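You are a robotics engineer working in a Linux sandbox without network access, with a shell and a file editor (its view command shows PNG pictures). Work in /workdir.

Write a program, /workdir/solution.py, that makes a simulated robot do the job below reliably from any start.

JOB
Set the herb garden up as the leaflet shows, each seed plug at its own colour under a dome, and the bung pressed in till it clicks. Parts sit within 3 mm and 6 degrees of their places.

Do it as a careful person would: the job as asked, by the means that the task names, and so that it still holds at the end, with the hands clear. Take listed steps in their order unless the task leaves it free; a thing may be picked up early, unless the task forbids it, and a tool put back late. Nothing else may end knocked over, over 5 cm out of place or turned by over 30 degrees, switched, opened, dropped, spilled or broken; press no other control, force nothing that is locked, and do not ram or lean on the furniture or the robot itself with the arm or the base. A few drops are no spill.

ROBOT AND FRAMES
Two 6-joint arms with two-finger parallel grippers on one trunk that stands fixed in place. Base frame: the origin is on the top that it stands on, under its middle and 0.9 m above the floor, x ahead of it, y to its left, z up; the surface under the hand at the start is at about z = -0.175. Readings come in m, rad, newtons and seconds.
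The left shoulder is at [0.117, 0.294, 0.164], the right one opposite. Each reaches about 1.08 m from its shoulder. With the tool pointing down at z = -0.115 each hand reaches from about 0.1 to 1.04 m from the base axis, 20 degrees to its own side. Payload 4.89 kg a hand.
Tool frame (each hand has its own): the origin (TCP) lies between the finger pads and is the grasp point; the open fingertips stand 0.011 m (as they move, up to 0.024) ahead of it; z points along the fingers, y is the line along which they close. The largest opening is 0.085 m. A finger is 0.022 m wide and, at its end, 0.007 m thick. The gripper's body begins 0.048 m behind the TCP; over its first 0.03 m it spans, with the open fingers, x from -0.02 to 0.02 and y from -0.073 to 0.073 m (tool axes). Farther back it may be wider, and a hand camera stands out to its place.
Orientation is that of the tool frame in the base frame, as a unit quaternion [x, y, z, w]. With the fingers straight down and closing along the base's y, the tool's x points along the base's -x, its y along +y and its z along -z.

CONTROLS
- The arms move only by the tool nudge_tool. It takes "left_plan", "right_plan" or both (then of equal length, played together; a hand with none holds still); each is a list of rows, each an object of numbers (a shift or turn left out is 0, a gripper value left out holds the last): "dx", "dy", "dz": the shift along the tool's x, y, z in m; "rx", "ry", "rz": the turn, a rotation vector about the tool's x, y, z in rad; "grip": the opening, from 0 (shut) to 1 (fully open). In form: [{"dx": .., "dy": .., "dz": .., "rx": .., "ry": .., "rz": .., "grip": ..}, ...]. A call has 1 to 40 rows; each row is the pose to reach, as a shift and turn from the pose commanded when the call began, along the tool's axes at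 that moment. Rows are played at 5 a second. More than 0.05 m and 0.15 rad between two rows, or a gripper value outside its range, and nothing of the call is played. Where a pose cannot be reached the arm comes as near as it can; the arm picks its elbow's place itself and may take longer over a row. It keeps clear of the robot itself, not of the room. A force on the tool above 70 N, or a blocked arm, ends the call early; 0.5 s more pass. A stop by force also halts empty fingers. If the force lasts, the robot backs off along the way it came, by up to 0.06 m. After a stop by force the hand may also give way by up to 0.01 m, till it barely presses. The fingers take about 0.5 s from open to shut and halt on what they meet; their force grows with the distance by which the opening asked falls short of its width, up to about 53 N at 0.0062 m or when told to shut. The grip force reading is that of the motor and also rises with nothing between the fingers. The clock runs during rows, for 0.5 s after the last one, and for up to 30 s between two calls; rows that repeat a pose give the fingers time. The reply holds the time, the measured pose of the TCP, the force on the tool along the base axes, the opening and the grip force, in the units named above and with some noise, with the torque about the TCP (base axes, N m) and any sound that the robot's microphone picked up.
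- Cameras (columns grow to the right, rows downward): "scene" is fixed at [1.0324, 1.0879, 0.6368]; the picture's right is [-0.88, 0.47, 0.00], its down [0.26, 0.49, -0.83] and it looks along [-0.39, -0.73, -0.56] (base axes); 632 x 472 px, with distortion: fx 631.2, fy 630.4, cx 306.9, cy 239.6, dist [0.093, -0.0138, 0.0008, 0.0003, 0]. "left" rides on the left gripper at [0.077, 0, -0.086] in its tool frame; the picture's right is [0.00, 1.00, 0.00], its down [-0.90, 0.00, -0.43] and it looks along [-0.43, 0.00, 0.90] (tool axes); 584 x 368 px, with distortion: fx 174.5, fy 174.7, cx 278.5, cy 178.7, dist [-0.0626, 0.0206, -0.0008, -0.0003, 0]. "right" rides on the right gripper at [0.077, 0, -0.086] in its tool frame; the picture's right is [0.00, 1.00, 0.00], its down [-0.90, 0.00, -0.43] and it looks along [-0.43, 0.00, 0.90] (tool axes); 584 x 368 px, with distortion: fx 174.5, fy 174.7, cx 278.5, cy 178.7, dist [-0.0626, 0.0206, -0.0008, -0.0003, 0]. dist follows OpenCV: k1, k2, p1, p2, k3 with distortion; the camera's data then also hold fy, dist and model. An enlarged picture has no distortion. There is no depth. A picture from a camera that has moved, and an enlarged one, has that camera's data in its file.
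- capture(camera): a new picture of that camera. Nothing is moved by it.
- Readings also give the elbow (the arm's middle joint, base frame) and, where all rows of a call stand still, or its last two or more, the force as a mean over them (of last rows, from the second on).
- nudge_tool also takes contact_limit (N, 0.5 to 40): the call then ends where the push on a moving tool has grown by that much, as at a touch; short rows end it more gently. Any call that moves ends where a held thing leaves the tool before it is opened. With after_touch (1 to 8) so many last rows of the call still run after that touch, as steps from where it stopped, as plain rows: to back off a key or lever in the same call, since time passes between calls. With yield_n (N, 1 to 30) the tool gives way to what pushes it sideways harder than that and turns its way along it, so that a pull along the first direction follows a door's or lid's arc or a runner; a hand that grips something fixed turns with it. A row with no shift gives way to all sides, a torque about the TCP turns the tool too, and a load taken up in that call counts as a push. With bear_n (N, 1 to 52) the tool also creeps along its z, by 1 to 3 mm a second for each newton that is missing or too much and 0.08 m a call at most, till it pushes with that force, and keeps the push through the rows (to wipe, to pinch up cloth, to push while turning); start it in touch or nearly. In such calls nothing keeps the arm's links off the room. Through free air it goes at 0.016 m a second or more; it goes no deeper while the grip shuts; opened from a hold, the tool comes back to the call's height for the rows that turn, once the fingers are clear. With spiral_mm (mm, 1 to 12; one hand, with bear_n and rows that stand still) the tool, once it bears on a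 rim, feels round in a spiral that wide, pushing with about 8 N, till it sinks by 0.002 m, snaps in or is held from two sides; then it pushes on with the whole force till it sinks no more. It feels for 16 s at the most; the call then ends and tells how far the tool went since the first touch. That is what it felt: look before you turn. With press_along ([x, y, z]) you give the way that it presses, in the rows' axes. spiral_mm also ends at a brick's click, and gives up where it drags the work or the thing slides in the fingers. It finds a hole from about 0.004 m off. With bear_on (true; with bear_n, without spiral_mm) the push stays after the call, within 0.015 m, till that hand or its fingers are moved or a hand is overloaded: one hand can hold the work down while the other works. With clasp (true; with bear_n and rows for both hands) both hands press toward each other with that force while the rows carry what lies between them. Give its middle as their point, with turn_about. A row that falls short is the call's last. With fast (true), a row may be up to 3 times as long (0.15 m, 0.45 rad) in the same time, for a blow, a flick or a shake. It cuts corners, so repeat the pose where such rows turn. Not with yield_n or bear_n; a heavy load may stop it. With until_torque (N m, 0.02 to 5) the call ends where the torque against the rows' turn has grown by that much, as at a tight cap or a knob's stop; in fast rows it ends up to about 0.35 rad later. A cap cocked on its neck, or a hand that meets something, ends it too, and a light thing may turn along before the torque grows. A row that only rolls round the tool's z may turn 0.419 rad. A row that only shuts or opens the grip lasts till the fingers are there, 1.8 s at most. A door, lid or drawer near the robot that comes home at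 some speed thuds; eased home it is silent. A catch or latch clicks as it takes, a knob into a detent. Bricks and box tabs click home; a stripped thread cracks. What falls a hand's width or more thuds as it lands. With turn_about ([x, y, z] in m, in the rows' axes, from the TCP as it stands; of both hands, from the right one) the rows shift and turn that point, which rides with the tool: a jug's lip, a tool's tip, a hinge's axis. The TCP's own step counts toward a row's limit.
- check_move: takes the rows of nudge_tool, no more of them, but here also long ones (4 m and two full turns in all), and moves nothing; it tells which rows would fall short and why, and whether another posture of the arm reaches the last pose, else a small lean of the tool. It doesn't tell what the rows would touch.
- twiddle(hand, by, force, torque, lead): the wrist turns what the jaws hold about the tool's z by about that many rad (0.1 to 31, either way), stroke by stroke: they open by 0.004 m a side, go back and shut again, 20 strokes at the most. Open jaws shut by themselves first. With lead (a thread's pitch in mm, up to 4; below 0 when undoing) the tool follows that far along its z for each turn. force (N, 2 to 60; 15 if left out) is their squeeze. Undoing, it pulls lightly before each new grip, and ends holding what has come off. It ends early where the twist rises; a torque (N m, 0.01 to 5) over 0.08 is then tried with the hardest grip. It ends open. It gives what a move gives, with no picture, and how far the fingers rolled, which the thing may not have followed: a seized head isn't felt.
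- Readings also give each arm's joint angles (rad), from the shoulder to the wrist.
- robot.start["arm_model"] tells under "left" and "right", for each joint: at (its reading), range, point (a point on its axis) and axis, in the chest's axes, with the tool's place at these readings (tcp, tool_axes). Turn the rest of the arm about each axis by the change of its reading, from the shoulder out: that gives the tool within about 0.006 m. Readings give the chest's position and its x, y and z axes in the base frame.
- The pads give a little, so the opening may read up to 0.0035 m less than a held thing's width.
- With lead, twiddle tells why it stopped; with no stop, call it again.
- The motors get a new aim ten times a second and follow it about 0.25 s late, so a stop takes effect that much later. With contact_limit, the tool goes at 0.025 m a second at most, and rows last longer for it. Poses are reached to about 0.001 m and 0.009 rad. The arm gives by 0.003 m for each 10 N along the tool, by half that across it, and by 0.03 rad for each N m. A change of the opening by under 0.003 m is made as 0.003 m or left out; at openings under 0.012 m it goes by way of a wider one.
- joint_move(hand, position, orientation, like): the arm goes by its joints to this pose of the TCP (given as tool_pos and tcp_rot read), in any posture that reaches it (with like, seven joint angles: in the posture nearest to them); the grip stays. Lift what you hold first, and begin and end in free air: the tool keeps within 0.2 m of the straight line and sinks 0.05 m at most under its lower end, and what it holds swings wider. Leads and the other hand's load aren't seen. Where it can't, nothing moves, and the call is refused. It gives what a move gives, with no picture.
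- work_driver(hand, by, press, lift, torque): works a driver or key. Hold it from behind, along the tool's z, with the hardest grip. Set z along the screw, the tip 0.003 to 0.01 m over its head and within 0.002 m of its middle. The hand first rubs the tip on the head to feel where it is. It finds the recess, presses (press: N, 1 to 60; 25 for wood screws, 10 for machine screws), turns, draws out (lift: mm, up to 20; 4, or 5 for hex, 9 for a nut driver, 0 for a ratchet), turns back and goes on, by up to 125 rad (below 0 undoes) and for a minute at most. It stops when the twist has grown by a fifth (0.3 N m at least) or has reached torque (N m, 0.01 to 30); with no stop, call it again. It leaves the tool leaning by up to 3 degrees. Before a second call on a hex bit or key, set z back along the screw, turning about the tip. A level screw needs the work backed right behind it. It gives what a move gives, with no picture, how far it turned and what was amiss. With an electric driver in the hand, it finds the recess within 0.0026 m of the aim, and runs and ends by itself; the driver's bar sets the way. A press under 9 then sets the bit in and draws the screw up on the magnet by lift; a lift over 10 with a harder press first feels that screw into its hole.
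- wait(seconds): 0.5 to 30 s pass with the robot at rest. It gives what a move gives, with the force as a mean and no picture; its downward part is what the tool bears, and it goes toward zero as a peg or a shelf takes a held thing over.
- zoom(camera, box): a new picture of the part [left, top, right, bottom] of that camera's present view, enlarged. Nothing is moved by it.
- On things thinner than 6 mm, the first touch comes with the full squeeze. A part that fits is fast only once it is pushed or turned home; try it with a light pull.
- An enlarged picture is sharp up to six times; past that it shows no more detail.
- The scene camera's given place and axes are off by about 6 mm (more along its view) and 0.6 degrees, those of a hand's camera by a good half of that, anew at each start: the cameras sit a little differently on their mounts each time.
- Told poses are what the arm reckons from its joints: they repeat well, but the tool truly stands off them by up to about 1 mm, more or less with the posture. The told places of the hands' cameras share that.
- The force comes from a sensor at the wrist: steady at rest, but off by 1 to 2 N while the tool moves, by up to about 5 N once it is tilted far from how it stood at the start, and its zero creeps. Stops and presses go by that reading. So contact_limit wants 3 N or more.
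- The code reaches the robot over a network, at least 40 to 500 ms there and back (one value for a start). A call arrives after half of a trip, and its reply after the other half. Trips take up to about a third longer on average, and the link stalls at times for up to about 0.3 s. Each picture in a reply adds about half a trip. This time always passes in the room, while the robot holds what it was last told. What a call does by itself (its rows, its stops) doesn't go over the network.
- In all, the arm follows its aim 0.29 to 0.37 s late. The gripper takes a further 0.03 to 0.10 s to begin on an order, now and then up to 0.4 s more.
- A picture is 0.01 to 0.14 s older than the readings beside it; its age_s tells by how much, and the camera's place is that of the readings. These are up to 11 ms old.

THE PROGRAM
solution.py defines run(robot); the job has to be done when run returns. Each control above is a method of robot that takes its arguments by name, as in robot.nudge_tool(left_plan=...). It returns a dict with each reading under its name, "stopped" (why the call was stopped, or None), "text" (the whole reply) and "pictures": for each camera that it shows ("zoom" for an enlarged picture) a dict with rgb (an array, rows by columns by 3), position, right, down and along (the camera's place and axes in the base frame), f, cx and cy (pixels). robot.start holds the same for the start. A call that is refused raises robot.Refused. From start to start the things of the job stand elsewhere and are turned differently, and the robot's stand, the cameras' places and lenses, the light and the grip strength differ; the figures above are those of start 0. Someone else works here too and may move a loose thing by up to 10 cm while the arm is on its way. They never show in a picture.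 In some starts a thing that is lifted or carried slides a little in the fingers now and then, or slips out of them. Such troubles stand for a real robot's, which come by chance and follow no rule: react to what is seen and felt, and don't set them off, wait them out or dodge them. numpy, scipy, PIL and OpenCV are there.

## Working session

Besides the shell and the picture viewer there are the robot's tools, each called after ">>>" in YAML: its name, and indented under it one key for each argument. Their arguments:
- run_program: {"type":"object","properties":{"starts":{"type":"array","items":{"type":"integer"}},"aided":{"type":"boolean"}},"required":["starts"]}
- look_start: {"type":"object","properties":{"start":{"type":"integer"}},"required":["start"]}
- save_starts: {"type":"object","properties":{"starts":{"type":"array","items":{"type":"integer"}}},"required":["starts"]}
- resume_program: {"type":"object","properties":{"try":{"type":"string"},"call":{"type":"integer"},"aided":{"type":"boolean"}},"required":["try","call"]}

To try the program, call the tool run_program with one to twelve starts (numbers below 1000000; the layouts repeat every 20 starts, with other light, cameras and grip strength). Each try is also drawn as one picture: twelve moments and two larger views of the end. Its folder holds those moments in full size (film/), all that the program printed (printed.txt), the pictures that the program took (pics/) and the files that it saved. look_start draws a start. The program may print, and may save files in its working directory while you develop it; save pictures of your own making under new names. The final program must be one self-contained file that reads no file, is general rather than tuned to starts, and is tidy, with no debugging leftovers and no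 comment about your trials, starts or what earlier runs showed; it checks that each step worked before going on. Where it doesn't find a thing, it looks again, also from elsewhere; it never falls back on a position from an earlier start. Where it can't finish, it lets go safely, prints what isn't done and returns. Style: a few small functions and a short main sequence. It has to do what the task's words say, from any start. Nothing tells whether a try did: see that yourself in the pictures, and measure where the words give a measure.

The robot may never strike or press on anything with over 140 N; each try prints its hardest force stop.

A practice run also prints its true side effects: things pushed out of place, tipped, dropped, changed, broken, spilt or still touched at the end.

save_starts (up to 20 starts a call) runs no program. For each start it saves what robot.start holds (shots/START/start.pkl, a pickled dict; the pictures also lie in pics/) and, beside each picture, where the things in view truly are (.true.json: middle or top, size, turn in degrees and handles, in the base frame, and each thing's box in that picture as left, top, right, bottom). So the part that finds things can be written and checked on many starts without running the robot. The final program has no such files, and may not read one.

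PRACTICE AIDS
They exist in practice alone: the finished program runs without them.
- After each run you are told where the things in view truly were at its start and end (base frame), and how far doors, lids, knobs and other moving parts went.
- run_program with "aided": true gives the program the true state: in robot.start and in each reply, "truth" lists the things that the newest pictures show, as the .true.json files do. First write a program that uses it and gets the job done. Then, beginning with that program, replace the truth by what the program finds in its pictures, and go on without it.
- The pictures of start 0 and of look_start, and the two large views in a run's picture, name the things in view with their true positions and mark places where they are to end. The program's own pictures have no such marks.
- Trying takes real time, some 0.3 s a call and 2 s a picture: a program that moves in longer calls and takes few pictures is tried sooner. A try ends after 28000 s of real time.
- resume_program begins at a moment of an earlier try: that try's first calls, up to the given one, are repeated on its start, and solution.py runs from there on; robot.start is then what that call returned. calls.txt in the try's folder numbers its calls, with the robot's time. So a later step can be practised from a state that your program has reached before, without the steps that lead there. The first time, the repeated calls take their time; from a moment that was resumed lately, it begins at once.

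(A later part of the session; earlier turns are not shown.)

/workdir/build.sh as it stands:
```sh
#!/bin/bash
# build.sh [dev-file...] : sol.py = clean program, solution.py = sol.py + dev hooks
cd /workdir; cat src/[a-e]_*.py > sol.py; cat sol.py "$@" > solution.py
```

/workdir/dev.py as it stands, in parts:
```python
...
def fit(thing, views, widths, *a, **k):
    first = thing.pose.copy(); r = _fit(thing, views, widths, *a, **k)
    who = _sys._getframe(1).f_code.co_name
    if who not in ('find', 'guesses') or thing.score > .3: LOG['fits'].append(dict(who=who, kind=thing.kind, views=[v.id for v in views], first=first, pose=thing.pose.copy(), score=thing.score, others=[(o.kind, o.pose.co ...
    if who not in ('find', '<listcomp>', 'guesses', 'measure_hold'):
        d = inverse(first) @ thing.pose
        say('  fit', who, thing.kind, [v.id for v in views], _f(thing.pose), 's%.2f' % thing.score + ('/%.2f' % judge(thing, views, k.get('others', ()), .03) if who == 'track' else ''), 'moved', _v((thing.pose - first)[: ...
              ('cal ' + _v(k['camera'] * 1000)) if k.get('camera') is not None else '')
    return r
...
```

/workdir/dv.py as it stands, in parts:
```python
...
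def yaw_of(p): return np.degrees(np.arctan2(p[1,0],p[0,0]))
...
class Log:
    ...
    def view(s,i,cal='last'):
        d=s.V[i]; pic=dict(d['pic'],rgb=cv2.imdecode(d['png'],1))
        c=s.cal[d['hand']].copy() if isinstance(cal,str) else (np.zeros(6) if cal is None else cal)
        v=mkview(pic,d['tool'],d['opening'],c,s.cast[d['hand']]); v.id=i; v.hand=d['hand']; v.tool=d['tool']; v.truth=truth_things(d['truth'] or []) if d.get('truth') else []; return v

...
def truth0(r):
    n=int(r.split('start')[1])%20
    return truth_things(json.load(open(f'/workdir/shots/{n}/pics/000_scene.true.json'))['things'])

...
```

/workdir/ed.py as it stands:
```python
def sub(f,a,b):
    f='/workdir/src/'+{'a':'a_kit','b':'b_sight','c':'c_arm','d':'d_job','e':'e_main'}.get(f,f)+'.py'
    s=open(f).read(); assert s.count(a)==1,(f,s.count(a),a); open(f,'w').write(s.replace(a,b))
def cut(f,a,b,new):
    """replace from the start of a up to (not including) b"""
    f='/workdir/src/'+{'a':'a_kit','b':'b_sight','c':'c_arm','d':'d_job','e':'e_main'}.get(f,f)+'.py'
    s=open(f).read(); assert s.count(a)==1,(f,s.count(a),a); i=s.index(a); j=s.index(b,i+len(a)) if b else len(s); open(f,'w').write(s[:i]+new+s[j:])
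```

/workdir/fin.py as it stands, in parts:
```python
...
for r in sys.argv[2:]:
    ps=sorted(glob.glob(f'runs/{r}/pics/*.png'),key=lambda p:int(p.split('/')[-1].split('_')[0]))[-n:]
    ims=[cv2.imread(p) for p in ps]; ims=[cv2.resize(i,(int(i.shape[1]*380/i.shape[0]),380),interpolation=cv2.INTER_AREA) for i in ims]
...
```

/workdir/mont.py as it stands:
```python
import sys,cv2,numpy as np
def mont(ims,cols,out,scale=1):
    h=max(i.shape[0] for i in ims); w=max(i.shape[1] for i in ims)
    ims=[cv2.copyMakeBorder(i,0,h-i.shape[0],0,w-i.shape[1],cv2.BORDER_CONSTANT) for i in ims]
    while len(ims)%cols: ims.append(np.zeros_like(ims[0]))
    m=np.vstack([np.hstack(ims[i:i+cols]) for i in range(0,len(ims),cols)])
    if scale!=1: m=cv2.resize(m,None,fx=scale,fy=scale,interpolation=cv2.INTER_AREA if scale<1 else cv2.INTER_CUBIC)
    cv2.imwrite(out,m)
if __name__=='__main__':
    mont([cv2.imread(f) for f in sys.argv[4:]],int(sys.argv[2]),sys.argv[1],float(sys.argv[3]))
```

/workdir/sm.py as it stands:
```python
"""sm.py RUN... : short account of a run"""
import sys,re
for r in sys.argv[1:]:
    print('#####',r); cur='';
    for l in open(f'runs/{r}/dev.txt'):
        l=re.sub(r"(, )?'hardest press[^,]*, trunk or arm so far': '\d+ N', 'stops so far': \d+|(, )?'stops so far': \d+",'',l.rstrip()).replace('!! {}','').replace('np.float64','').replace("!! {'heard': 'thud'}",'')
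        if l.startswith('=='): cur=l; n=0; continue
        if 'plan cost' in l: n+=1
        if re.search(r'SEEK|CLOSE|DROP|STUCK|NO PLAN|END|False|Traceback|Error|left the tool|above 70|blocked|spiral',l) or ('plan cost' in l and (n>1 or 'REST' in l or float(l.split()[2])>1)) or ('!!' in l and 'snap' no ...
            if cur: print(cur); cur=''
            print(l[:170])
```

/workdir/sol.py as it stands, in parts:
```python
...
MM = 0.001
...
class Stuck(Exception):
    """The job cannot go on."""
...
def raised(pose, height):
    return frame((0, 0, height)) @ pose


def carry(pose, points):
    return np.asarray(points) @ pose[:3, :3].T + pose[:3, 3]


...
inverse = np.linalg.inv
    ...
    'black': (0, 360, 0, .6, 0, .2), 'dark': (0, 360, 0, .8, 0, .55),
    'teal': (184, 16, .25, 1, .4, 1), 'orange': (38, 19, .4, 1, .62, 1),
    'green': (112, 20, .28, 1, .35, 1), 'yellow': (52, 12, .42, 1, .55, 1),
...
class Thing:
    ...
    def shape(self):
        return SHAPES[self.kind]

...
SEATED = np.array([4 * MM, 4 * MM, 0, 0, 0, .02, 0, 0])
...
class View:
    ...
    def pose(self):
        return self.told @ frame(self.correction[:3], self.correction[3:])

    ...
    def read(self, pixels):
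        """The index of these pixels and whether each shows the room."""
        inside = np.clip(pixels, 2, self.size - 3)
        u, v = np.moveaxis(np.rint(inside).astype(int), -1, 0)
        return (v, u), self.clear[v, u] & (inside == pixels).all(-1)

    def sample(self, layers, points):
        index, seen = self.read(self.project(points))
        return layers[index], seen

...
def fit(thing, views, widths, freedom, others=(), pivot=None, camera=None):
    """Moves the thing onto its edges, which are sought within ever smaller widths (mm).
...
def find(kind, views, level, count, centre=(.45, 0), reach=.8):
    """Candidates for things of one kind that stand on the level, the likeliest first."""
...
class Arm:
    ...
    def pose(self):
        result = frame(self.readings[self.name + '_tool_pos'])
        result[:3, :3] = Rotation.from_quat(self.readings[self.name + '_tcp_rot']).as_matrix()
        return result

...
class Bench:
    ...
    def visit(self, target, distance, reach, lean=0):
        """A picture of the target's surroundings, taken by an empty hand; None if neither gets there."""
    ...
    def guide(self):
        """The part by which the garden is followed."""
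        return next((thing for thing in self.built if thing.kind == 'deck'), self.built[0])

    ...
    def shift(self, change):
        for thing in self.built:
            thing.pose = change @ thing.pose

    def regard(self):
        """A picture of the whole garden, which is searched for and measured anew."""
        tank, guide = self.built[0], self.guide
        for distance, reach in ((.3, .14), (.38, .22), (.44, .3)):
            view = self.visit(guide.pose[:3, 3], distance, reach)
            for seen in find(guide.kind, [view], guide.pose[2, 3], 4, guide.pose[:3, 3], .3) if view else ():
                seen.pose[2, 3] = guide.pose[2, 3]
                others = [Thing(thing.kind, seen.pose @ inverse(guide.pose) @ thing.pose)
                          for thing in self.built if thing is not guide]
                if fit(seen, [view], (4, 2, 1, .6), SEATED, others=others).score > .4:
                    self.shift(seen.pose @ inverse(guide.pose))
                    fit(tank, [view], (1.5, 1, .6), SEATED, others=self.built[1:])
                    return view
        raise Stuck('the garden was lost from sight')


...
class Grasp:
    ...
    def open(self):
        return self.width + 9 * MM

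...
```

View /workdir/v/a.png

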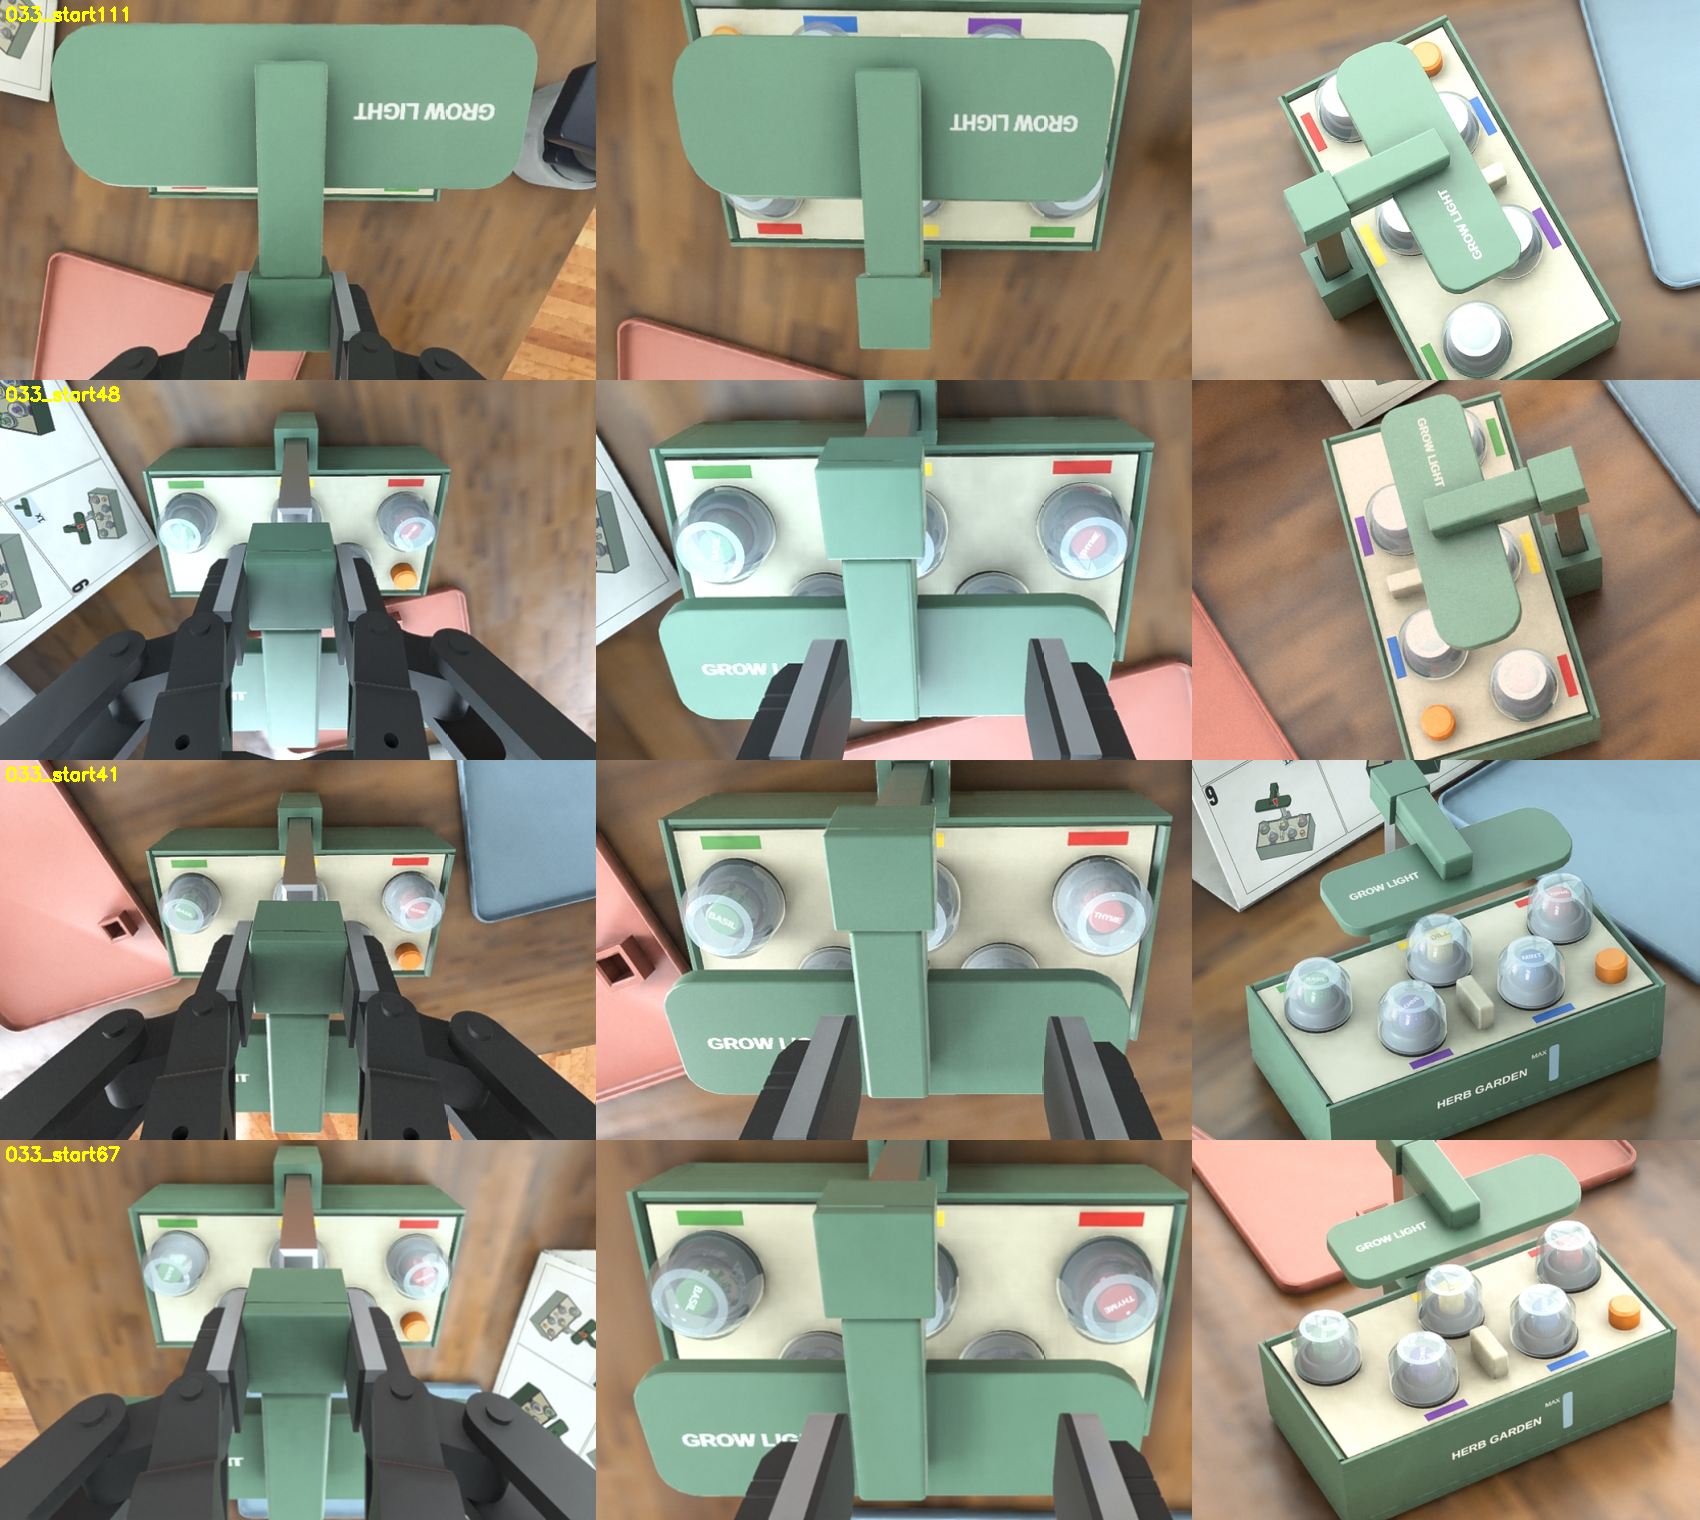

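>>> run_program:
  starts: [140,142,143,145]

```text
start 140: the program ran to its end; ended at 1261 s after 516 calls; force stops 0; side effects: none; picture: runs/034_start140/film.png
truly, at the start (base frame, m): herb garden tank middle [0.534, 0.047, -0.14], turned 63.0 degrees; little water pump middle [0.637, -0.155, -0.149], turned 90.0 degrees; planting deck middle [0.435, -0.255, -0.158], turned 90.0 degrees; black net cup middle [0.404, 0.259, -0.15], turned 90.0 degrees; basil seed plug middle [0.478, 0.387, -0.144], turned 90.0 degrees; clear sprouting dome middle [0.404, 0.451, -0.154], turned 90.0 degrees; black net cup middle [0.404, 0.387, -0.15], turned 90.0 degrees; chive seed plug middle [0.794, 0.311, -0.148], turned 115.0 degrees; clear sprouting dome middle [0.478, 0.259, -0.154], turned 90.0 degrees; black net cup middle [0.478, 0.323, -0.15], turned 90.0 degrees; dill seed plug middle [0.404, 0.323, -0.144], turned 90.0 degrees; clear sprouting dome middle [0.552, 0.387, -0.154], turned 90.0 degrees; black net cup middle [0.478, 0.451, -0.15], turned 90.0 degrees; mint seed plug middle [0.602, 0.333, -0.144], turned 104.0 degrees; clear sprouting dome middle [0.626, 0.259, -0.154], turned 90.0 degrees; black net cup middle [0.552, 0.259, -0.15], turned 90.0 degrees
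truly, at the end (base frame, m): herb garden tank middle [0.534, 0.047, -0.14], turned 63.0 degrees; little water pump middle [0.522, -0.015, -0.141], turned -102.0 degrees; planting deck middle [0.549, 0.039, -0.1], turned 63.0 degrees; black net cup middle [0.593, 0.068, -0.116], turned 63.0 degrees; basil seed plug middle [0.486, -0.032, -0.106], turned 48.0 degrees; clear sprouting dome middle [0.486, -0.032, -0.087], turned 33.0 degrees; black net cup middle [0.486, -0.032, -0.116], turned -13.0 degrees; chive seed plug middle [0.551, -0.015, -0.106], turned 88.0 degrees; clear sprouting dome middle [0.593, 0.068, -0.087], turned -12.0 degrees; black net cup middle [0.57, 0.131, -0.116], turned 123.0 degrees; dill seed plug middle [0.527, 0.05, -0.106], turned 64.0 degrees; clear sprouting dome middle [0.527, 0.049, -0.087], turned 48.0 degrees; black net cup middle [0.527, 0.05, -0.116], turned 34.0 degrees; mint seed plug middle [0.592, 0.069, -0.106], turned 77.0 degrees; clear sprouting dome middle [0.551, -0.014, -0.087], turned -27.0 degrees; black net cup middle [0.551, -0.014, -0.116], turned 63.0 degrees
real 1941 s cpu 192 s

start 142: the program ran to its end; ended at 1219 s after 526 calls; force stops 0; side effects: none; picture: runs/034_start142/film.png
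truly, at the start (base frame, m): herb garden tank middle [0.583, 0.003, -0.14], turned 94.0 degrees; little water pump middle [0.622, -0.181, -0.149], turned 91.0 degrees; planting deck middle [0.422, -0.285, -0.158], turned 91.0 degrees; black net cup middle [0.404, 0.209, -0.15], turned 90.0 degrees; basil seed plug middle [0.478, 0.337, -0.144], turned 90.0 degrees; clear sprouting dome middle [0.404, 0.401, -0.154], turned 90.0 degrees; black net cup middle [0.404, 0.337, -0.15], turned 90.0 degrees; chive seed plug middle [0.784, 0.289, -0.148], turned 100.0 degrees; clear sprouting dome middle [0.478, 0.209, -0.154], turned 90.0 degrees; black net cup middle [0.478, 0.273, -0.15], turned 90.0 degrees; dill seed plug middle [0.404, 0.273, -0.144], turned 90.0 degrees; clear sprouting dome middle [0.552, 0.337, -0.154], turned 90.0 degrees; black net cup middle [0.478, 0.401, -0.15], turned 90.0 degrees; mint seed plug middle [0.552, 0.273, -0.144], turned 90.0 degrees; clear sprouting dome middle [0.626, 0.209, -0.154], turned 90.0 degrees; black net cup middle [0.552, 0.209, -0.15], turned 90.0 degrees
truly, at the end (base frame, m): herb garden tank middle [0.583, 0.003, -0.14], turned 94.0 degrees; little water pump middle [0.605, -0.055, -0.141], turned 66.0 degrees; planting deck middle [0.601, 0.005, -0.1], turned 94.0 degrees; black net cup middle [0.63, -0.04, -0.116], turned 80.0 degrees; basil seed plug middle [0.585, -0.091, -0.106], turned 64.0 degrees; clear sprouting dome middle [0.585, -0.09, -0.087], turned 48.0 degrees; black net cup middle [0.57, 0.095, -0.116], turned 17.0 degrees; chive seed plug middle [0.631, -0.04, -0.106], turned 74.0 degrees; clear sprouting dome middle [0.63, -0.04, -0.087], turned 35.0 degrees; black net cup middle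 [0.576, 0.003, -0.116], turned 64.0 degrees; dill seed plug middle [0.577, 0.002, -0.106], turned 64.0 degrees; clear sprouting dome middle [0.623, 0.053, -0.087], turned 18.0 degrees; black net cup middle [0.584, -0.09, -0.116], turned 17.0 degrees; mint seed plug middle [0.623, 0.052, -0.106], turned 64.0 degrees; clear sprouting dome middle [0.571, 0.094, -0.087], turned 80.0 degrees; black net cup middle [0.623, 0.053, -0.116], turned 81.0 degrees
real 1864 s cpu 191 s

start 143: the program ran to its end; ended at 1190 s after 535 calls; force stops 0; side effects: none; picture: runs/034_start143/film.png
truly, at the start (base frame, m): herb garden tank middle [0.574, 0.021, -0.14], turned 4.0 degrees; little water pump middle [0.629, -0.142, -0.149], turned 88.0 degrees; planting deck middle [0.424, -0.236, -0.158], turned 88.0 degrees; black net cup middle [0.404, 0.259, -0.15], turned 90.0 degrees; basil seed plug middle [0.478, 0.387, -0.144], turned 90.0 degrees; clear sprouting dome middle [0.404, 0.451, -0.154], turned 90.0 degrees; black net cup middle [0.404, 0.387, -0.15], turned 90.0 degrees; chive seed plug middle [0.613, 0.361, -0.144], turned 29.0 degrees; clear sprouting dome middle [0.478, 0.259, -0.154], turned 90.0 degrees; black net cup middle [0.478, 0.323, -0.15], turned 90.0 degrees; dill seed plug middle [0.404, 0.323, -0.144], turned 90.0 degrees; clear sprouting dome middle [0.552, 0.387, -0.154], turned 90.0 degrees; black net cup middle [0.478, 0.451, -0.15], turned 90.0 degrees; mint seed plug middle [0.552, 0.323, -0.144], turned 90.0 degrees; clear sprouting dome middle [0.626, 0.259, -0.154], turned 90.0 degrees; black net cup middle [0.552, 0.259, -0.15], turned 90.0 degrees
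truly, at the end (base frame, m): herb garden tank middle [0.573, 0.017, -0.14], turned 3.0 degrees; planting deck middle [0.574, 0.001, -0.1], turned 3.0 degrees; black net cup middle [0.53, -0.027, -0.116], turned 49.0 degrees; basil seed plug middle [0.48, 0.02, -0.106], turned 48.0 degrees; clear sprouting dome middle [0.481, 0.019, -0.087], turned 34.0 degrees; black net cup middle [0.481, 0.019, -0.116], turned 46.0 degrees; chive seed plug middle [0.53, -0.027, -0.106], turned -12.0 degrees; clear sprouting dome middle [0.53, -0.027, -0.087], turned 94.0 degrees; black net cup middle [0.572, 0.025, -0.116], turned 64.0 degrees; dill seed plug middle [0.572, 0.025, -0.106], turned 64.0 degrees; clear sprouting dome middle [0.573, 0.026, -0.087], turned 33.0 degrees; black net cup middle [0.622, -0.022, -0.116], turned 34.0 degrees; mint seed plug middle [0.622, -0.023, -0.106], turned 64.0 degrees; clear sprouting dome middle [0.665, 0.031, -0.087], turned 64.0 degrees; black net cup middle [0.665, 0.03, -0.116], turned 64.0 degrees; thyme seed plug middle [0.664, 0.03, -0.106], turned 46.0 degrees
real 1866 s cpu 184 s

start 145: the program ran to its end; ended at 1119 s after 529 calls; force stops 0; side effects: none; picture: runs/034_start145/film.png
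truly, at the start (base frame, m): herb garden tank middle [0.588, -0.048, -0.14], turned -10.0 degrees; little water pump middle [0.618, -0.21, -0.149], turned 93.0 degrees; planting deck middle [0.421, -0.32, -0.158], turned 93.0 degrees; black net cup middle [0.404, 0.209, -0.15], turned 90.0 degrees; basil seed plug middle [0.478, 0.337, -0.144], turned 90.0 degrees; clear sprouting dome middle [0.404, 0.401, -0.154], turned 90.0 degrees; black net cup middle [0.404, 0.337, -0.15], turned 90.0 degrees; chive seed plug middle [0.846, 0.254, -0.148], turned 43.0 degrees; clear sprouting dome middle [0.478, 0.209, -0.154], turned 90.0 degrees; black net cup middle [0.478, 0.273, -0.15], turned 90.0 degrees; dill seed plug middle [0.404, 0.273, -0.144], turned 90.0 degrees; clear sprouting dome middle [0.552, 0.337, -0.154], turned 90.0 degrees; black net cup middle [0.478, 0.401, -0.15], turned 90.0 degrees; mint seed plug middle [0.601, 0.285, -0.144], turned -51.0 degrees; clear sprouting dome middle [0.626, 0.209, -0.154], turned 90.0 degrees; black net cup middle [0.552, 0.209, -0.15], turned 90.0 degrees
truly, at the end (base frame, m): herb garden tank middle [0.588, -0.048, -0.14], turned -10.0 degrees; planting deck middle [0.584, -0.065, -0.1], turned -10.0 degrees; black net cup middle [0.535, -0.084, -0.116], turned 67.0 degrees; basil seed plug middle [0.499, -0.027, -0.106], turned 65.0 degrees; clear sprouting dome middle [0.499, -0.027, -0.087], turned 49.0 degrees; black net cup middle [0.68, -0.058, -0.116], turned 48.0 degrees; chive seed plug middle [0.536, -0.085, -0.106], turned 3.0 degrees; clear sprouting dome middle [0.681, -0.059, -0.087], turned 80.0 degrees; black net cup middle [0.589, -0.042, -0.116], turned 65.0 degrees; dill seed plug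 middle [0.589, -0.041, -0.106], turned 65.0 degrees; clear sprouting dome middle [0.589, -0.043, -0.087], turned 35.0 degrees; black net cup middle [0.498, -0.026, -0.116], turned 48.0 degrees; mint seed plug middle [0.626, -0.099, -0.106], turned -76.0 degrees; clear sprouting dome middle [0.536, -0.084, -0.087], turned 80.0 degrees; black net cup middle [0.626, -0.099, -0.116], turned 82.0 degrees; thyme seed plug middle [0.68, -0.058, -0.106], turned 50.0 degrees
real 1733 s cpu 197 s
```

```bash
cd /workdir; R=$(ls runs | grep ^034); python3 sm.py $R; grep -c snap runs/034*/dev.txt; cat > fin1.py <<'E'
"""fin1.py RUN... : last picture of each run -> v/a.png"""
import sys,glob,cv2
from mont import mont
ims=[]
for r in sys.argv[1:]:
    p=sorted(glob.glob(f'runs/{r}/pics/*.png'),key=lambda p:int(p.split('/')[-1].split('_')[0]))[-1]
    i=cv2.imread(p); i=cv2.resize(i,(int(i.shape[1]*330/i.shape[0]),330),interpolation=cv2.INTER_AREA); cv2.putText(i,r,(5,20),0,.6,(0,255,255),2); ims.append(i)
mont(ims,4,'v/a.png')
E
python3 fin1.py $R
```

```text
##### 034_start140
== lamp (0, 0, 125) cpu 189 call 484
END t 1260 tank (549.8 39.0 -174.9) y63 t0.0
##### 034_start142
== lamp (0, 0, 125) cpu 188 call 494
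END t 1219 tank (600.3 3.5 -174.7) y94 t0.0
##### 034_start143
== deck (0, 0, 62) cpu 82 call 74
  #94 t272 right bear_n=10 spiral_mm=3 [576.0 -31.1 -81.6] F [0.5 -0.2 2.2] open 12.0 48.5 it sank and bears again, or is held from two sides !! {'the right tool went sin
== bung (100, -38, 0) cpu 169 call 440
  plan cost 0.16 right (742.5 -334.5 -172.8) y0 t0.0 tool [742.5 -334.5 -135.7] y-0 l0 of 2
  sits bung True in tank (99.4 -38.3 62.0) y0 t0.0
== lamp (0, 0, 125) cpu 181 call 503
END t 1190 tank (576.1 -0.2 -174.6) y4 t0.0
##### 034_start145
== bung (100, -38, 0) cpu 183 call 436
  plan cost 0.19 right (736.1 -349.1 -173.6) y0 t0.0 tool [736.1 -349.1 -136.5] y-0 l0 of 1
  sits bung True in tank (99.7 -38.3 62.0) y-0 t0.0
== lamp (0, 0, 125) cpu 193 call 497
END t 1119 tank (584.4 -65.5 -175.1) y-10 t0.0
runs/034_start140/dev.txt:1
runs/034_start142/dev.txt:1
runs/034_start143/dev.txt:1
runs/034_start145/dev.txt:1
```

View /workdir/v/a.png

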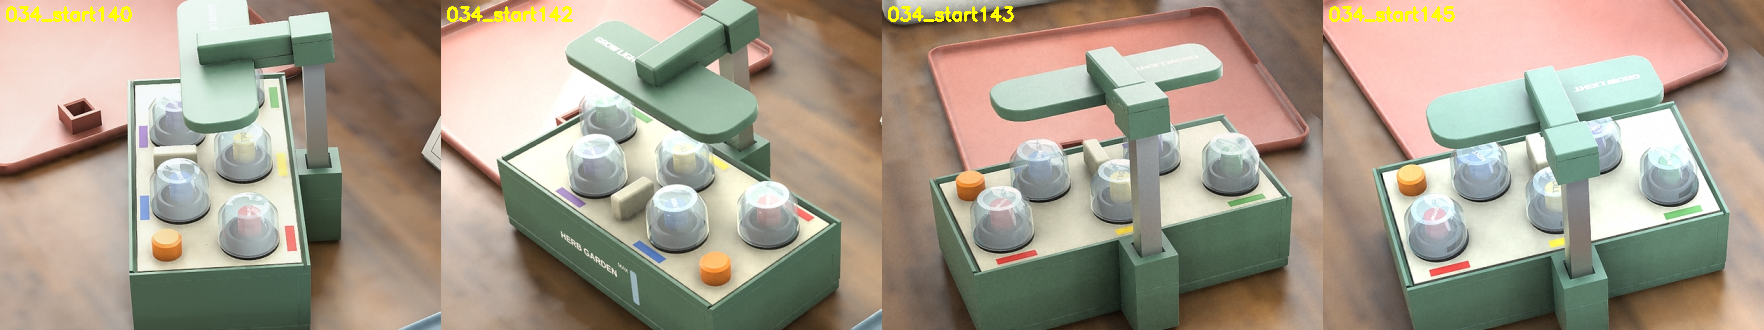

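```bash
cd /workdir && sed -n '1,4p;/== pump/,/== cup/p' runs/034_start143/dev.txt | grep -v loose | cut -c1-190; for r in 034_start143 034_start145 033_start41; do sed -n '/== bung/,/hold bung/p' runs/$r/dev.txt | cut -c1-170; done
```

```text
  fit find_leaflet leaflet [0, 1, 2, 3, 4, 5] (354.5 249.7 -180.0) y90 t59.3 s0.57 moved [-5.5 9.7 -1.1] [0.0 0.3 0.2] 
  fit find_leaflet leaflet [0, 1, 2, 3, 4, 5] (52.8 -155.8 -179.8) y-90 t59.3 s0.19 moved [12.9 4.2 -0.9] [0.0 0.1 0.0] 
  fit find_leaflet leaflet [0, 1, 2, 3, 4, 5] (367.0 -174.9 -180.0) y90 t59.3 s0.28 moved [6.9 5.1 -1.1] [0.0 0.4 0.2] 
  fit find_leaflet leaflet [0, 1, 2, 3, 4, 5] (355.7 111.8 -178.1) y90 t59.3 s0.13 moved [-4.4 -8.2 0.8] [0.0 0.3 0.2] 
== pump (-60, 0, 12) cpu 76 call 48
  plan cost 0.28 right (629.5 -142.9 -172.3) y0 t0.0 tool [629.5 -142.9 -129.9] y-135 l0 of 1 
  fit inspect pump [16] (628.0 -143.8 -172.8) y0 t0.0 s0.75 moved [-1.4 -0.9 -0.5] [0.0 0.0 0.0] 
  #56 t183 right contact_limit=4 [628.5 -143.9 -130.4] F [-0.1 -0.8 0.1] open 40.8 0.1  
  #57 t185 right  [628.5 -143.8 -130.2] F [-0.3 -0.6 0.5] open 32.0 28.3  
  #60 t197 right contact_limit=6 [515.8 -2.4 -85.3] F [0.2 -0.6 0.4] open 32.0 28.3  
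  hold pump [17] (517.1 -1.7 -125.5) y170 t0.7 s0.68 moved [0.8 0.6 1.6] [-0.4 0.3 0.0]
  #63 t200 right contact_limit=8 [515.9 -3.5 -108.0] F [-0.6 -1.0 -0.1] open 32.0 28.3  
  #67 t207 right contact_limit=5 [515.5 -2.6 -114.7] F [0.2 0.2 -0.3] open 32.0 28.5 touch 
  #68 t210 right contact_limit=10 [515.8 -2.0 -122.1] F [1.4 2.6 -1.0] open 32.0 28.4 touch 
  eased pump True off [0.3 0.8 -0.5]
  #69 t211 right  [515.4 -3.0 -122.1] F [-0.4 -1.1 -0.3] open 40.8 0.1  
  fit sits_right pump [18] (516.3 -1.2 -162.2) y5 t1.3 s0.71 moved [-0.0 1.0 0.3] [1.2 -0.5 -0.0] 
  fit sits_right pump [18] (516.1 -1.9 -162.6) y5 t0.0 s0.71 moved [-0.2 -0.7 0.0] [0.0 0.0 -0.0] 
  sits pump True in tank (-60.2 0.4 12.0) y-0 t0.0
  fit regard tank [19] (576.2 2.8 -174.6) y5 t0.0 s0.68 moved [-0.0 0.0 0.0] [0.0 0.0 -0.0] 
  fit regard tank [19] (576.2 2.8 -174.6) y5 t0.0 s0.68 moved [-0.0 -0.0 0.0] [0.0 0.0 -0.0] 
== deck (0, 0, 62) cpu 82 call 74
  plan cost 0.13 right (424.6 -239.5 -175.0) y89 t0.0 tool [453.6 -240.2 -141.4] y-1 l0 of 1 
  fit inspect deck [20] (424.9 -237.3 -173.4) y89 t0.0 s0.84 moved [0.3 2.2 1.6] [0.0 0.0 0.1] 
  #81 t237 right contact_limit=4 [453.8 -238.5 -139.1] F [0.8 -1.3 0.1] open 20.8 0.1  
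  #82 t239 right  [453.6 -238.5 -138.8] F [-0.1 -0.4 0.2] open 12.0 48.2  
  #85 t246 right contact_limit=6 [578.4 -25.7 -44.8] F [0.2 -1.0 -0.9] open 12.0 48.9  
  hold deck [21] (575.6 2.9 -77.9) y5 t0.7 s0.76 moved [-0.4 -0.0 2.0] [0.7 -0.1 0.8]
  #88 t251 right contact_limit=8 [578.9 -25.8 -67.6] F [0.1 -0.4 -1.2] open 12.0 49.0  
  #92 t257 right contact_limit=5 [578.8 -25.6 -75.1] F [0.2 -1.0 -1.1] open 12.0 48.9 touch 
  #93 t259 right contact_limit=10 [578.4 -25.9 -76.9] F [-0.2 -1.5 -1.2] open 12.0 48.7 touch 
  #94 t272 right bear_n=10 spiral_mm=3 [576.0 -31.1 -81.6] F [0.5 -0.2 2.2] open 12.0 48.5 it sank and bears again, or is held from two sides !! {'the right tool went since the first touch':
  eased deck True off [-2.7 -5.7 -2.0]
  #95 t273 right  [576.0 -31.0 -81.7] F [0.0 -0.4 0.4] open 21.1 0.0  
  fit sits_right deck [22] (574.3 -1.6 -112.1) y4 t0.3 s0.84 moved [-1.9 -4.4 0.5] [0.1 -0.3 -0.7] 
  fit sits_right deck [22] (574.4 -1.7 -112.6) y4 t0.0 s0.83 moved [0.1 -0.0 0.0] [0.0 0.0 -0.7] 
  sits deck True in tank (0.0 0.0 62.0) y-0 t0.0
  fit regard deck [23] (574.9 -1.1 -112.6) y4 t0.0 s0.81 moved [-0.1 -0.0 0.0] [0.0 0.0 -0.0] 
  fit regard tank [23] (575.4 -0.4 -174.6) y4 t0.0 s0.83 moved [0.5 0.6 0.0] [0.0 0.0 -0.1] 
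  colours ('green', 'yellow', 'red', 'purple', 'blue')
== cup (-92, 24, -24) cpu 85 call 100
== bung (100, -38, 0) cpu 169 call 440
  plan cost 0.09 left (415.2 331.6 -171.6) y0 t0.0 tool [415.2 331.6 -134.5] y90 l0 of 3 
  fit inspect bung [70] (419.3 327.2 -171.6) y0 t0.0 s0.00 moved [4.1 -4.4 -0.0] [0.0 0.0 0.0] 
  plan cost 0.16 right (742.5 -334.5 -172.8) y0 t0.0 tool [742.5 -334.5 -135.7] y-0 l0 of 2 
  fit inspect bung [72] (742.0 -337.6 -173.2) y0 t0.0 s0.75 moved [-0.5 -3.1 -0.4] [0.0 0.0 0.0] 
  #454 t1031 right contact_limit=4 [741.8 -337.2 -136.4] F [0.2 0.5 -0.6] open 31.2 0.0  
  #455 t1033 right  [741.9 -337.2 -136.4] F [0.1 0.6 -0.4] open 21.6 48.4  
  #457 t1040 right contact_limit=6 [675.7 -31.3 -44.8] F [-0.1 -0.1 -0.3] open 21.6 47.3  
  hold bung [73] (676.7 -30.3 -82.3) y4 t1.3 s0.68 moved [0.6 0.1 -0.7] [0.0 -1.3 0.0]
== bung (100, -38, 0) cpu 183 call 436
  plan cost 0.08 left (418.6 254.3 -175.9) y0 t0.0 tool [418.6 254.3 -138.8] y-0 l0 of 2 
  fit inspect bung [69] (411.4 254.1 -176.0) y0 t0.0 s0.02 moved [-7.2 -0.3 -0.1] [0.0 0.0 0.0] 
  plan cost 0.19 right (736.1 -349.1 -173.6) y0 t0.0 tool [736.1 -349.1 -136.5] y-0 l0 of 1 
  fit inspect bung [71] (740.4 -350.1 -174.1) y0 t0.0 s0.82 moved [4.3 -1.0 -0.5] [0.0 0.0 0.0] 
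  #449 t971 right contact_limit=4 [740.6 -349.9 -136.6] F [0.8 0.0 -0.1] open 31.2 0.0  
  #450 t973 right  [740.5 -349.9 -136.7] F [0.4 -0.2 0.1] open 21.9 50.7  
  #452 t979 right contact_limit=6 [677.0 -121.1 -44.5] F [0.8 0.0 0.1] open 21.9 50.8  
  hold bung [72] (678.2 -120.1 -83.1) y-10 t1.3 s0.69 moved [0.7 -0.1 -1.0] [-0.1 -1.0 0.0]
== bung (100, -38, 0) cpu 186 call 435
  plan cost 0.08 left (400.1 204.9 -171.8) y0 t0.0 tool [400.1 204.9 -134.7] y-15 l0 of 2 
  fit inspect bung [70] (392.4 204.9 -171.8) y0 t0.0 s0.00 moved [-7.7 -0.0 -0.0] [0.0 0.0 0.0] 
  plan cost 0.15 right (723.9 -372.5 -174.1) y0 t0.0 tool [723.9 -372.5 -136.9] y-0 l0 of 1 
  #441 t980 right  [748.6 -353.0 -50.7] F [-0.1 0.4 -0.2] open 31.1 0.1  
  fit inspect bung [72] (724.3 -372.5 -174.5) y0 t0.0 s0.81 moved [0.4 0.0 -0.5] [0.0 0.0 0.0] 
  #447 t990 right contact_limit=4 [724.0 -372.2 -137.4] F [1.2 0.0 -0.3] open 31.1 0.0  
  #448 t992 right  [723.9 -372.2 -137.4] F [1.5 0.5 -0.3] open 21.6 45.8  
  #450 t998 right  [634.7 30.9 -19.9] F [1.5 0.4 -1.2] open 21.6 46.2  
  #451 t1000 right contact_limit=6 [634.1 30.6 -43.9] F [0.6 0.2 -0.4] open 21.6 45.9  
  hold bung [73] (634.8 31.1 -83.3) y74 t0.8 s0.62 moved [-0.1 0.7 -1.2] [0.0 -0.6 -0.0]
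```

```bash
cd /workdir && cat > t9.py <<'E'
from dv import *
import sys
runs=sorted(d.split('/')[1] for d in glob.glob('runs/0[23]*/log.pkl'))
for r in runs[8:]:
    L=Log(r); T=truth0(r)[0]
    cal=[f for f in L.fits if f['who'] in('true_camera',)]
    reg=[f for f in L.fits if f['who']=='regard' and f['kind']=='tank']
    if not cal or not reg: continue
    f=reg[0]; v=L.view(f['views'][0]); oth=[Thing(k,p) for k,p in f['others']]
    def e(p): d=inverse(T.pose)@p; return '(%5.1f %5.1f %4.1f)'%(*(d[:2,3]*1000),yaw_of(d))
    out=[]
    for w in ((4,2,1,.6),(1.5,1,.6)):
        t=fit(Thing('tank',cal[-1]['pose'].copy()),[v],w,SEATED,others=oth); out.append(e(t.pose)+'%.2f'%t.score)
    sp='spiral' in open(L.dir+'/dev.txt').read().split('== cup')[0]
    print(r[4:].ljust(10),'cal',e(cal[-1]['pose']),'regard',e(f['pose']),'%.2f'%f['score'],'from known',*out,v.hand[0],'SPIRAL'*sp)
E
python3 t9.py
```

```text
start31    cal (  1.6  -0.5  0.1) regard (  0.1   0.3  0.2) 0.74 from known (  0.1   0.3  0.2)0.74 (  1.8  -0.2  0.1)0.67 l 
start32    cal (  0.3  -0.4 -0.9) regard (  0.2  -0.5 -0.9) 0.76 from known (  0.2  -0.5 -0.9)0.76 (  0.2  -0.5 -0.8)0.76 r 
start33    cal ( -0.8   0.8 -0.3) regard ( -0.7   0.4 -0.3) 0.78 from known ( -0.7   0.4 -0.3)0.78 ( -0.7   0.4 -0.3)0.77 r 
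start34    cal (  0.5   0.6  0.3) regard ( -0.1  -0.1 -0.7) 0.67 from known (  0.4   0.7  0.3)0.75 (  0.4   0.7  0.3)0.76 r 
start26    cal (  0.7   0.3  0.5) regard (  0.6   0.4  0.5) 0.73 from known (  0.6   0.4  0.5)0.73 (  0.7   0.4  0.5)0.73 r 
start28    cal (  0.2  -0.1  0.4) regard ( -0.0  -0.3  0.4) 0.76 from known ( -0.0  -0.3  0.4)0.76 ( -0.0  -0.3  0.4)0.76 r SPIRAL
start29    cal (  0.1  -0.5  0.1) regard (  0.2  -0.6  0.1) 0.74 from known (  0.2  -0.6  0.1)0.74 (  0.2  -0.6  0.1)0.74 r 
start51    cal ( -0.4  -1.1  0.4) regard (  0.7  -0.5  0.4) 0.74 from known (  0.7  -0.5  0.4)0.74 (  0.2  -0.6  0.3)0.74 l 
start30    cal ( -0.4  -0.4  0.1) regard ( -0.4  -0.1  0.1) 0.74 from known ( -0.4  -0.1  0.1)0.74 ( -0.4  -0.2  0.0)0.74 r 
start35    cal ( -0.4   0.7 -0.0) regard (  0.1   0.3 -0.0) 0.70 from known (  0.0   0.3 -0.0)0.70 ( -0.0   0.3 -0.0)0.70 r 
start36    cal ( -0.5  -0.0  0.3) regard ( -0.6  -0.1  0.4) 0.78 from known ( -0.6  -0.2  0.3)0.78 ( -0.6  -0.1  0.4)0.78 r 
start71    cal (  0.0  -0.6  0.7) regard ( -0.2  -0.2  0.2) 0.74 from known ( -0.1  -0.2  0.2)0.74 ( -0.2  -0.2  0.2)0.74 l 
start23    cal (  0.3   0.2  0.4) regard (  0.3   0.3  0.4) 0.73 from known (  0.3   0.3  0.4)0.73 (  0.3   0.3  0.4)0.73 r 
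start38    cal ( -0.4  -0.4 -0.1) regard ( -0.7  -0.1 -0.2) 0.74 from known ( -0.7  -0.1 -0.2)0.74 ( -0.5  -0.1 -0.2)0.74 r 
start56    cal ( -0.8  -0.9  0.3) regard ( -0.7  -0.9  0.3) 0.75 from known ( -0.7  -0.9  0.4)0.75 ( -0.7  -0.9  0.4)0.75 r 
start1023  cal ( -0.1   0.7  0.5) regard ( -0.0   0.7  0.5) 0.71 from known ( -0.0   0.7  0.5)0.71 ( -0.1   0.7  0.5)0.71 r 
start1043  cal ( -0.3   0.2  0.4) regard ( -0.3  -0.1  0.3) 0.71 from known ( -0.3  -0.1  0.3)0.71 ( -0.3  -0.1  0.3)0.71 r 
start1055  cal ( -0.7  -0.1  0.5) regard ( -0.8  -0.2  0.4) 0.72 from known ( -0.8  -0.2  0.4)0.72 ( -0.8  -0.2  0.4)0.73 r SPIRAL
start39    cal (  0.7   0.1  0.2) regard (  0.5  -0.2  0.2) 0.78 from known (  0.5  -0.2  0.2)0.78 (  0.5  -0.2  0.2)0.78 r 
start20    cal ( -0.6   0.2  0.2) regard ( -0.5   0.0  0.2) 0.76 from known ( -0.5   0.0  0.2)0.76 ( -0.5   0.0  0.2)0.76 r 
start21    cal ( -0.4   0.2  0.4) regard ( -0.5   0.2  0.4) 0.76 from known ( -0.5   0.2  0.4)0.76 ( -0.4   0.2  0.4)0.76 r 
start22    cal (  0.1  -0.1  0.3) regard ( -0.0   0.3  0.2) 0.78 from known ( -0.1   0.3  0.1)0.78 ( -0.1   0.3  0.1)0.78 r SPIRAL
start24    cal ( -0.3   0.1  0.1) regard ( -0.3   0.0 -0.1) 0.73 from known ( -0.1   0.3  0.1)0.73 ( -0.2   0.3  0.1)0.73 r 
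start25    cal ( -0.4   0.3 -0.1) regard ( -0.6   0.4 -0.1) 0.72 from known ( -0.6   0.3 -0.1)0.72 ( -0.6   0.4 -0.1)0.72 r 
start27    cal (  0.5   0.8 -0.3) regard (  0.7   0.9 -0.3) 0.73 from known (  0.7   0.9 -0.3)0.73 (  0.7   0.9 -0.3)0.73 r 
start37    cal ( -0.5   0.3  0.1) regard ( -0.8   0.2 -0.1) 0.77 from known ( -0.8   0.2 -0.1)0.77 ( -0.8   0.2 -0.1)0.77 l 
start91    cal ( -0.9  -1.2  0.1) regard ( 71.9 -50.2 -2.1) 0.69 from known (  0.1  -0.5  0.0)-0.02 ( -0.9  -0.9 -0.1)-0.02 l SPIRAL
start48    cal ( -0.1   0.1  0.2) regard (  3.2  -0.0  0.2) 0.57 from known (  0.0  -0.1  0.1)0.72 (  0.0  -0.0  0.1)0.71 r SPIRAL
start54    cal (  0.3  -0.4 -0.3) regard (  0.1  -0.3 -0.3) 0.76 from known (  0.1  -0.3 -0.3)0.76 (  0.3  -0.3 -0.3)0.76 r 
start76    cal ( -0.1  -0.1 -0.1) regard ( -0.1  -0.3 -0.1) 0.78 from known ( -0.1  -0.2 -0.1)0.78 ( -0.1  -0.1  0.0)0.78 r 
start111   cal (  0.8  -0.7  0.5) regard ( -0.4  -0.5  0.2) 0.75 from known ( -0.4  -0.5  0.2)0.75 ( -0.3  -0.6  0.2)0.74 l 
start41    cal (  0.4   0.1  0.3) regard (  0.3   0.1  0.3) 0.75 from known (  0.3   0.1  0.3)0.75 (  0.3   0.1  0.4)0.75 r 
start48    cal ( -0.3   0.1  0.3) regard ( -0.1  -0.0  0.3) 0.76 from known ( -0.1  -0.0  0.3)0.76 ( -0.1   0.0  0.3)0.76 r 
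start67    cal (  0.3   0.5 -0.3) regard (  0.3   0.6 -0.3) 0.73 from known (  0.3   0.6 -0.3)0.73 (  0.3   0.6 -0.3)0.73 r 
start140   cal (  0.4  -0.3  0.4) regard (  0.2  -0.5  0.4) 0.74 from known (  0.2  -0.5  0.5)0.74 (  0.2  -0.4  0.5)0.74 r 
start142   cal ( -0.3  -0.1  0.2) regard ( -0.2  -0.0  0.2) 0.75 from known ( -0.2  -0.0  0.2)0.75 ( -0.2   0.0  0.3)0.75 r 
start143   cal (  0.9  -1.4  0.8) regard (  1.0  -1.3  0.7) 0.68 from known (  1.0  -1.4  0.7)0.68 (  0.9  -1.3  0.7)0.68 r SPIRAL
start145   cal ( -0.2   0.1  0.1) regard ( -0.3   0.3  0.1) 0.74 from known ( -0.3   0.3  0.1)0.74 ( -0.3   0.3  0.1)0.74 r 
```

```bash
cd /workdir && cat > t10.py <<'E'
from dv import *
runs=sorted(d.split('/')[1] for d in glob.glob('runs/0[23]*/log.pkl'))
for r in runs:
    if r<'029': continue
    L=Log(r); s=r[4:].ljust(10)
    for kind,z,rad in (('bung',22.3,6),('yellow',54.4,6.5)):
        F=[f for f in L.fits if f['who']=='inspect' and f['kind']==kind and f['score']>.6]
        if not F: continue
        f=F[-1]; 
        P=carry(f['pose'],np.array([[rad*np.cos(a),rad*np.sin(a),z] for a in range(12)])*MM)
        H=[]
        for i in list(range(6))+f['views']:
            v=L.view(i); c,seen=v.sample(v.hsv,P if i>5 else (P+P.mean(0))/2)
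            if seen.all(): H.append(np.median(c,0))
        s+=' '+kind+' '+' '.join('%d/%d'%(h,100*a) for h,a,b in H)
    print(s)
E
python3 t10.py
```

```text
start1023  bung 32/50 34/54 34/57 29/65 43/34 yellow 59/40 56/39 60/29 53/46 56/42
start1043  bung 23/43 23/46 24/43 35/75 yellow 48/69 57/48 50/59 56/37 48/75
start1055  bung 26/52 29/68 28/66 36/42 yellow 50/57 50/55 51/46 53/60 54/51
start39    bung 32/62 31/71 31/74 34/62 36/62 yellow 53/66 70/40 74/39 52/60 20/12 61/56
start20    bung 36/60 35/58 36/54 36/59 yellow 48/52 54/46 56/40 58/39 54/47
start21    bung 25/51 28/67 33/62 34/52 59/31 yellow 48/68 59/37 57/35 52/61 59/58
start22    bung 28/51 39/61 48/56 37/54 47/49 yellow 51/55 51/58 47/56 57/52
start24    bung 33/53 34/55 33/53 36/58 yellow 52/58 53/54 54/45 59/49
start25    bung 28/62 27/72 28/79 26/66 33/54 yellow 48/55 57/54 48/47 50/62 62/52
start27    bung 30/58 30/54 36/54 39/53 40/49 36/73 yellow 51/48 57/39 52/35 54/46 51/48
start37    bung 27/63 28/75 27/61 32/69 yellow 48/67 48/65 48/64 49/69 57/63
start91    bung 56/13 32/21 56/13 44/15 38/44 yellow 50/66 51/60 60/39
start111  
start48   
start54    bung 26/63 24/53 25/70 27/71 24/64 34/57 yellow 47/68 48/64 48/62 46/63 50/69
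start76    bung 262/0 49/12 90/4 94/4 39/46 yellow 47/63 50/62 50/55 48/69 58/46
start111   bung 61/11 40/20 61/11 37/53 yellow 51/54 53/46 57/37 57/52
start41    bung 27/59 27/65 31/65 28/58 46/36 yellow 51/50 46/57 51/57
start48    bung 40/53 41/53 47/46 31/76 yellow 59/40 60/33 58/48 49/73
start67    bung 27/58 33/40 31/62 49/30 36/56 yellow 51/63 57/36 60/24 54/57 63/14 54/60
start140   bung 28/49 29/62 54/25 30/55 57/24 yellow 52/67 65/28 69/18 50/63 62/46
start142   bung 29/35 33/55 41/40 38/41 50/31 yellow 53/58 55/49 57/38 53/53 60/29
start143   bung 28/67 30/67 29/60 49/26 yellow 48/69 52/36 56/28 48/65 63/49
start145   bung 31/54 34/55 38/54 33/53 35/73 yellow 54/49 53/52 54/41 57/45 55/45
```

```bash
cd /workdir && cat > e3.py <<'E'
from ed import *
sub('a',"'orange': (38, 19, .4, 1, .62, 1)","'orange': (32, 14, .4, 1, .62, 1)")
cut('d','''            view = self.visit(guide.pose[:3, 3], distance, reach)''','''        raise Stuck('the garden was lost''','''            if view := self.visit(guide.pose[:3, 3], distance, reach):
                found = [copy(guide), *find(guide.kind, [view], guide.pose[2, 3], 4, guide.pose[:3, 3], .3)]
                for seen in found:
                    seen.pose = raised(seen.pose, guide.pose[2, 3] - seen.pose[2, 3])
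                    others = [Thing(thing.kind, seen.pose @ inverse(guide.pose) @ thing.pose)
                              for thing in self.built if thing is not guide]
                    fit(seen, [view], (4, 2, 1, .6), SEATED, others=others)
                best = max(found, key=lambda seen: seen.score)
                if best.score > .4:
                    self.shift(best.pose @ inverse(guide.pose))
                    fit(tank, [view], (1.5, 1, .6), SEATED, others=self.built[1:])
                    return view
''')
E
python3 e3.py && sed -i "s/if who not in ('find', '<listcomp>', 'guesses', 'measure_hold')/if who not in ('find', '<listcomp>', 'guesses', 'measure_hold', 'find_leaflet') and not (who == 'regard' and thing.score < .5)/" dev.py && ./build.sh dev.py && sed -n '/def regard/,/^def apart/p' sol.py && python3 -c "import sol"
```

```text
    def regard(self):
        """A picture of the whole garden, which is searched for and measured anew."""
        tank, guide = self.built[0], self.guide
        for distance, reach in ((.3, .14), (.38, .22), (.44, .3)):
            if view := self.visit(guide.pose[:3, 3], distance, reach):
                found = [copy(guide), *find(guide.kind, [view], guide.pose[2, 3], 4, guide.pose[:3, 3], .3)]
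                for seen in found:
                    seen.pose = raised(seen.pose, guide.pose[2, 3] - seen.pose[2, 3])
                    others = [Thing(thing.kind, seen.pose @ inverse(guide.pose) @ thing.pose)
                              for thing in self.built if thing is not guide]
                    fit(seen, [view], (4, 2, 1, .6), SEATED, others=others)
                best = max(found, key=lambda seen: seen.score)
                if best.score > .4:
                    self.shift(best.pose @ inverse(guide.pose))
                    fit(tank, [view], (1.5, 1, .6), SEATED, others=self.built[1:])
                    return view
        raise Stuck('the garden was lost from sight')


def apart(balls, others):
```

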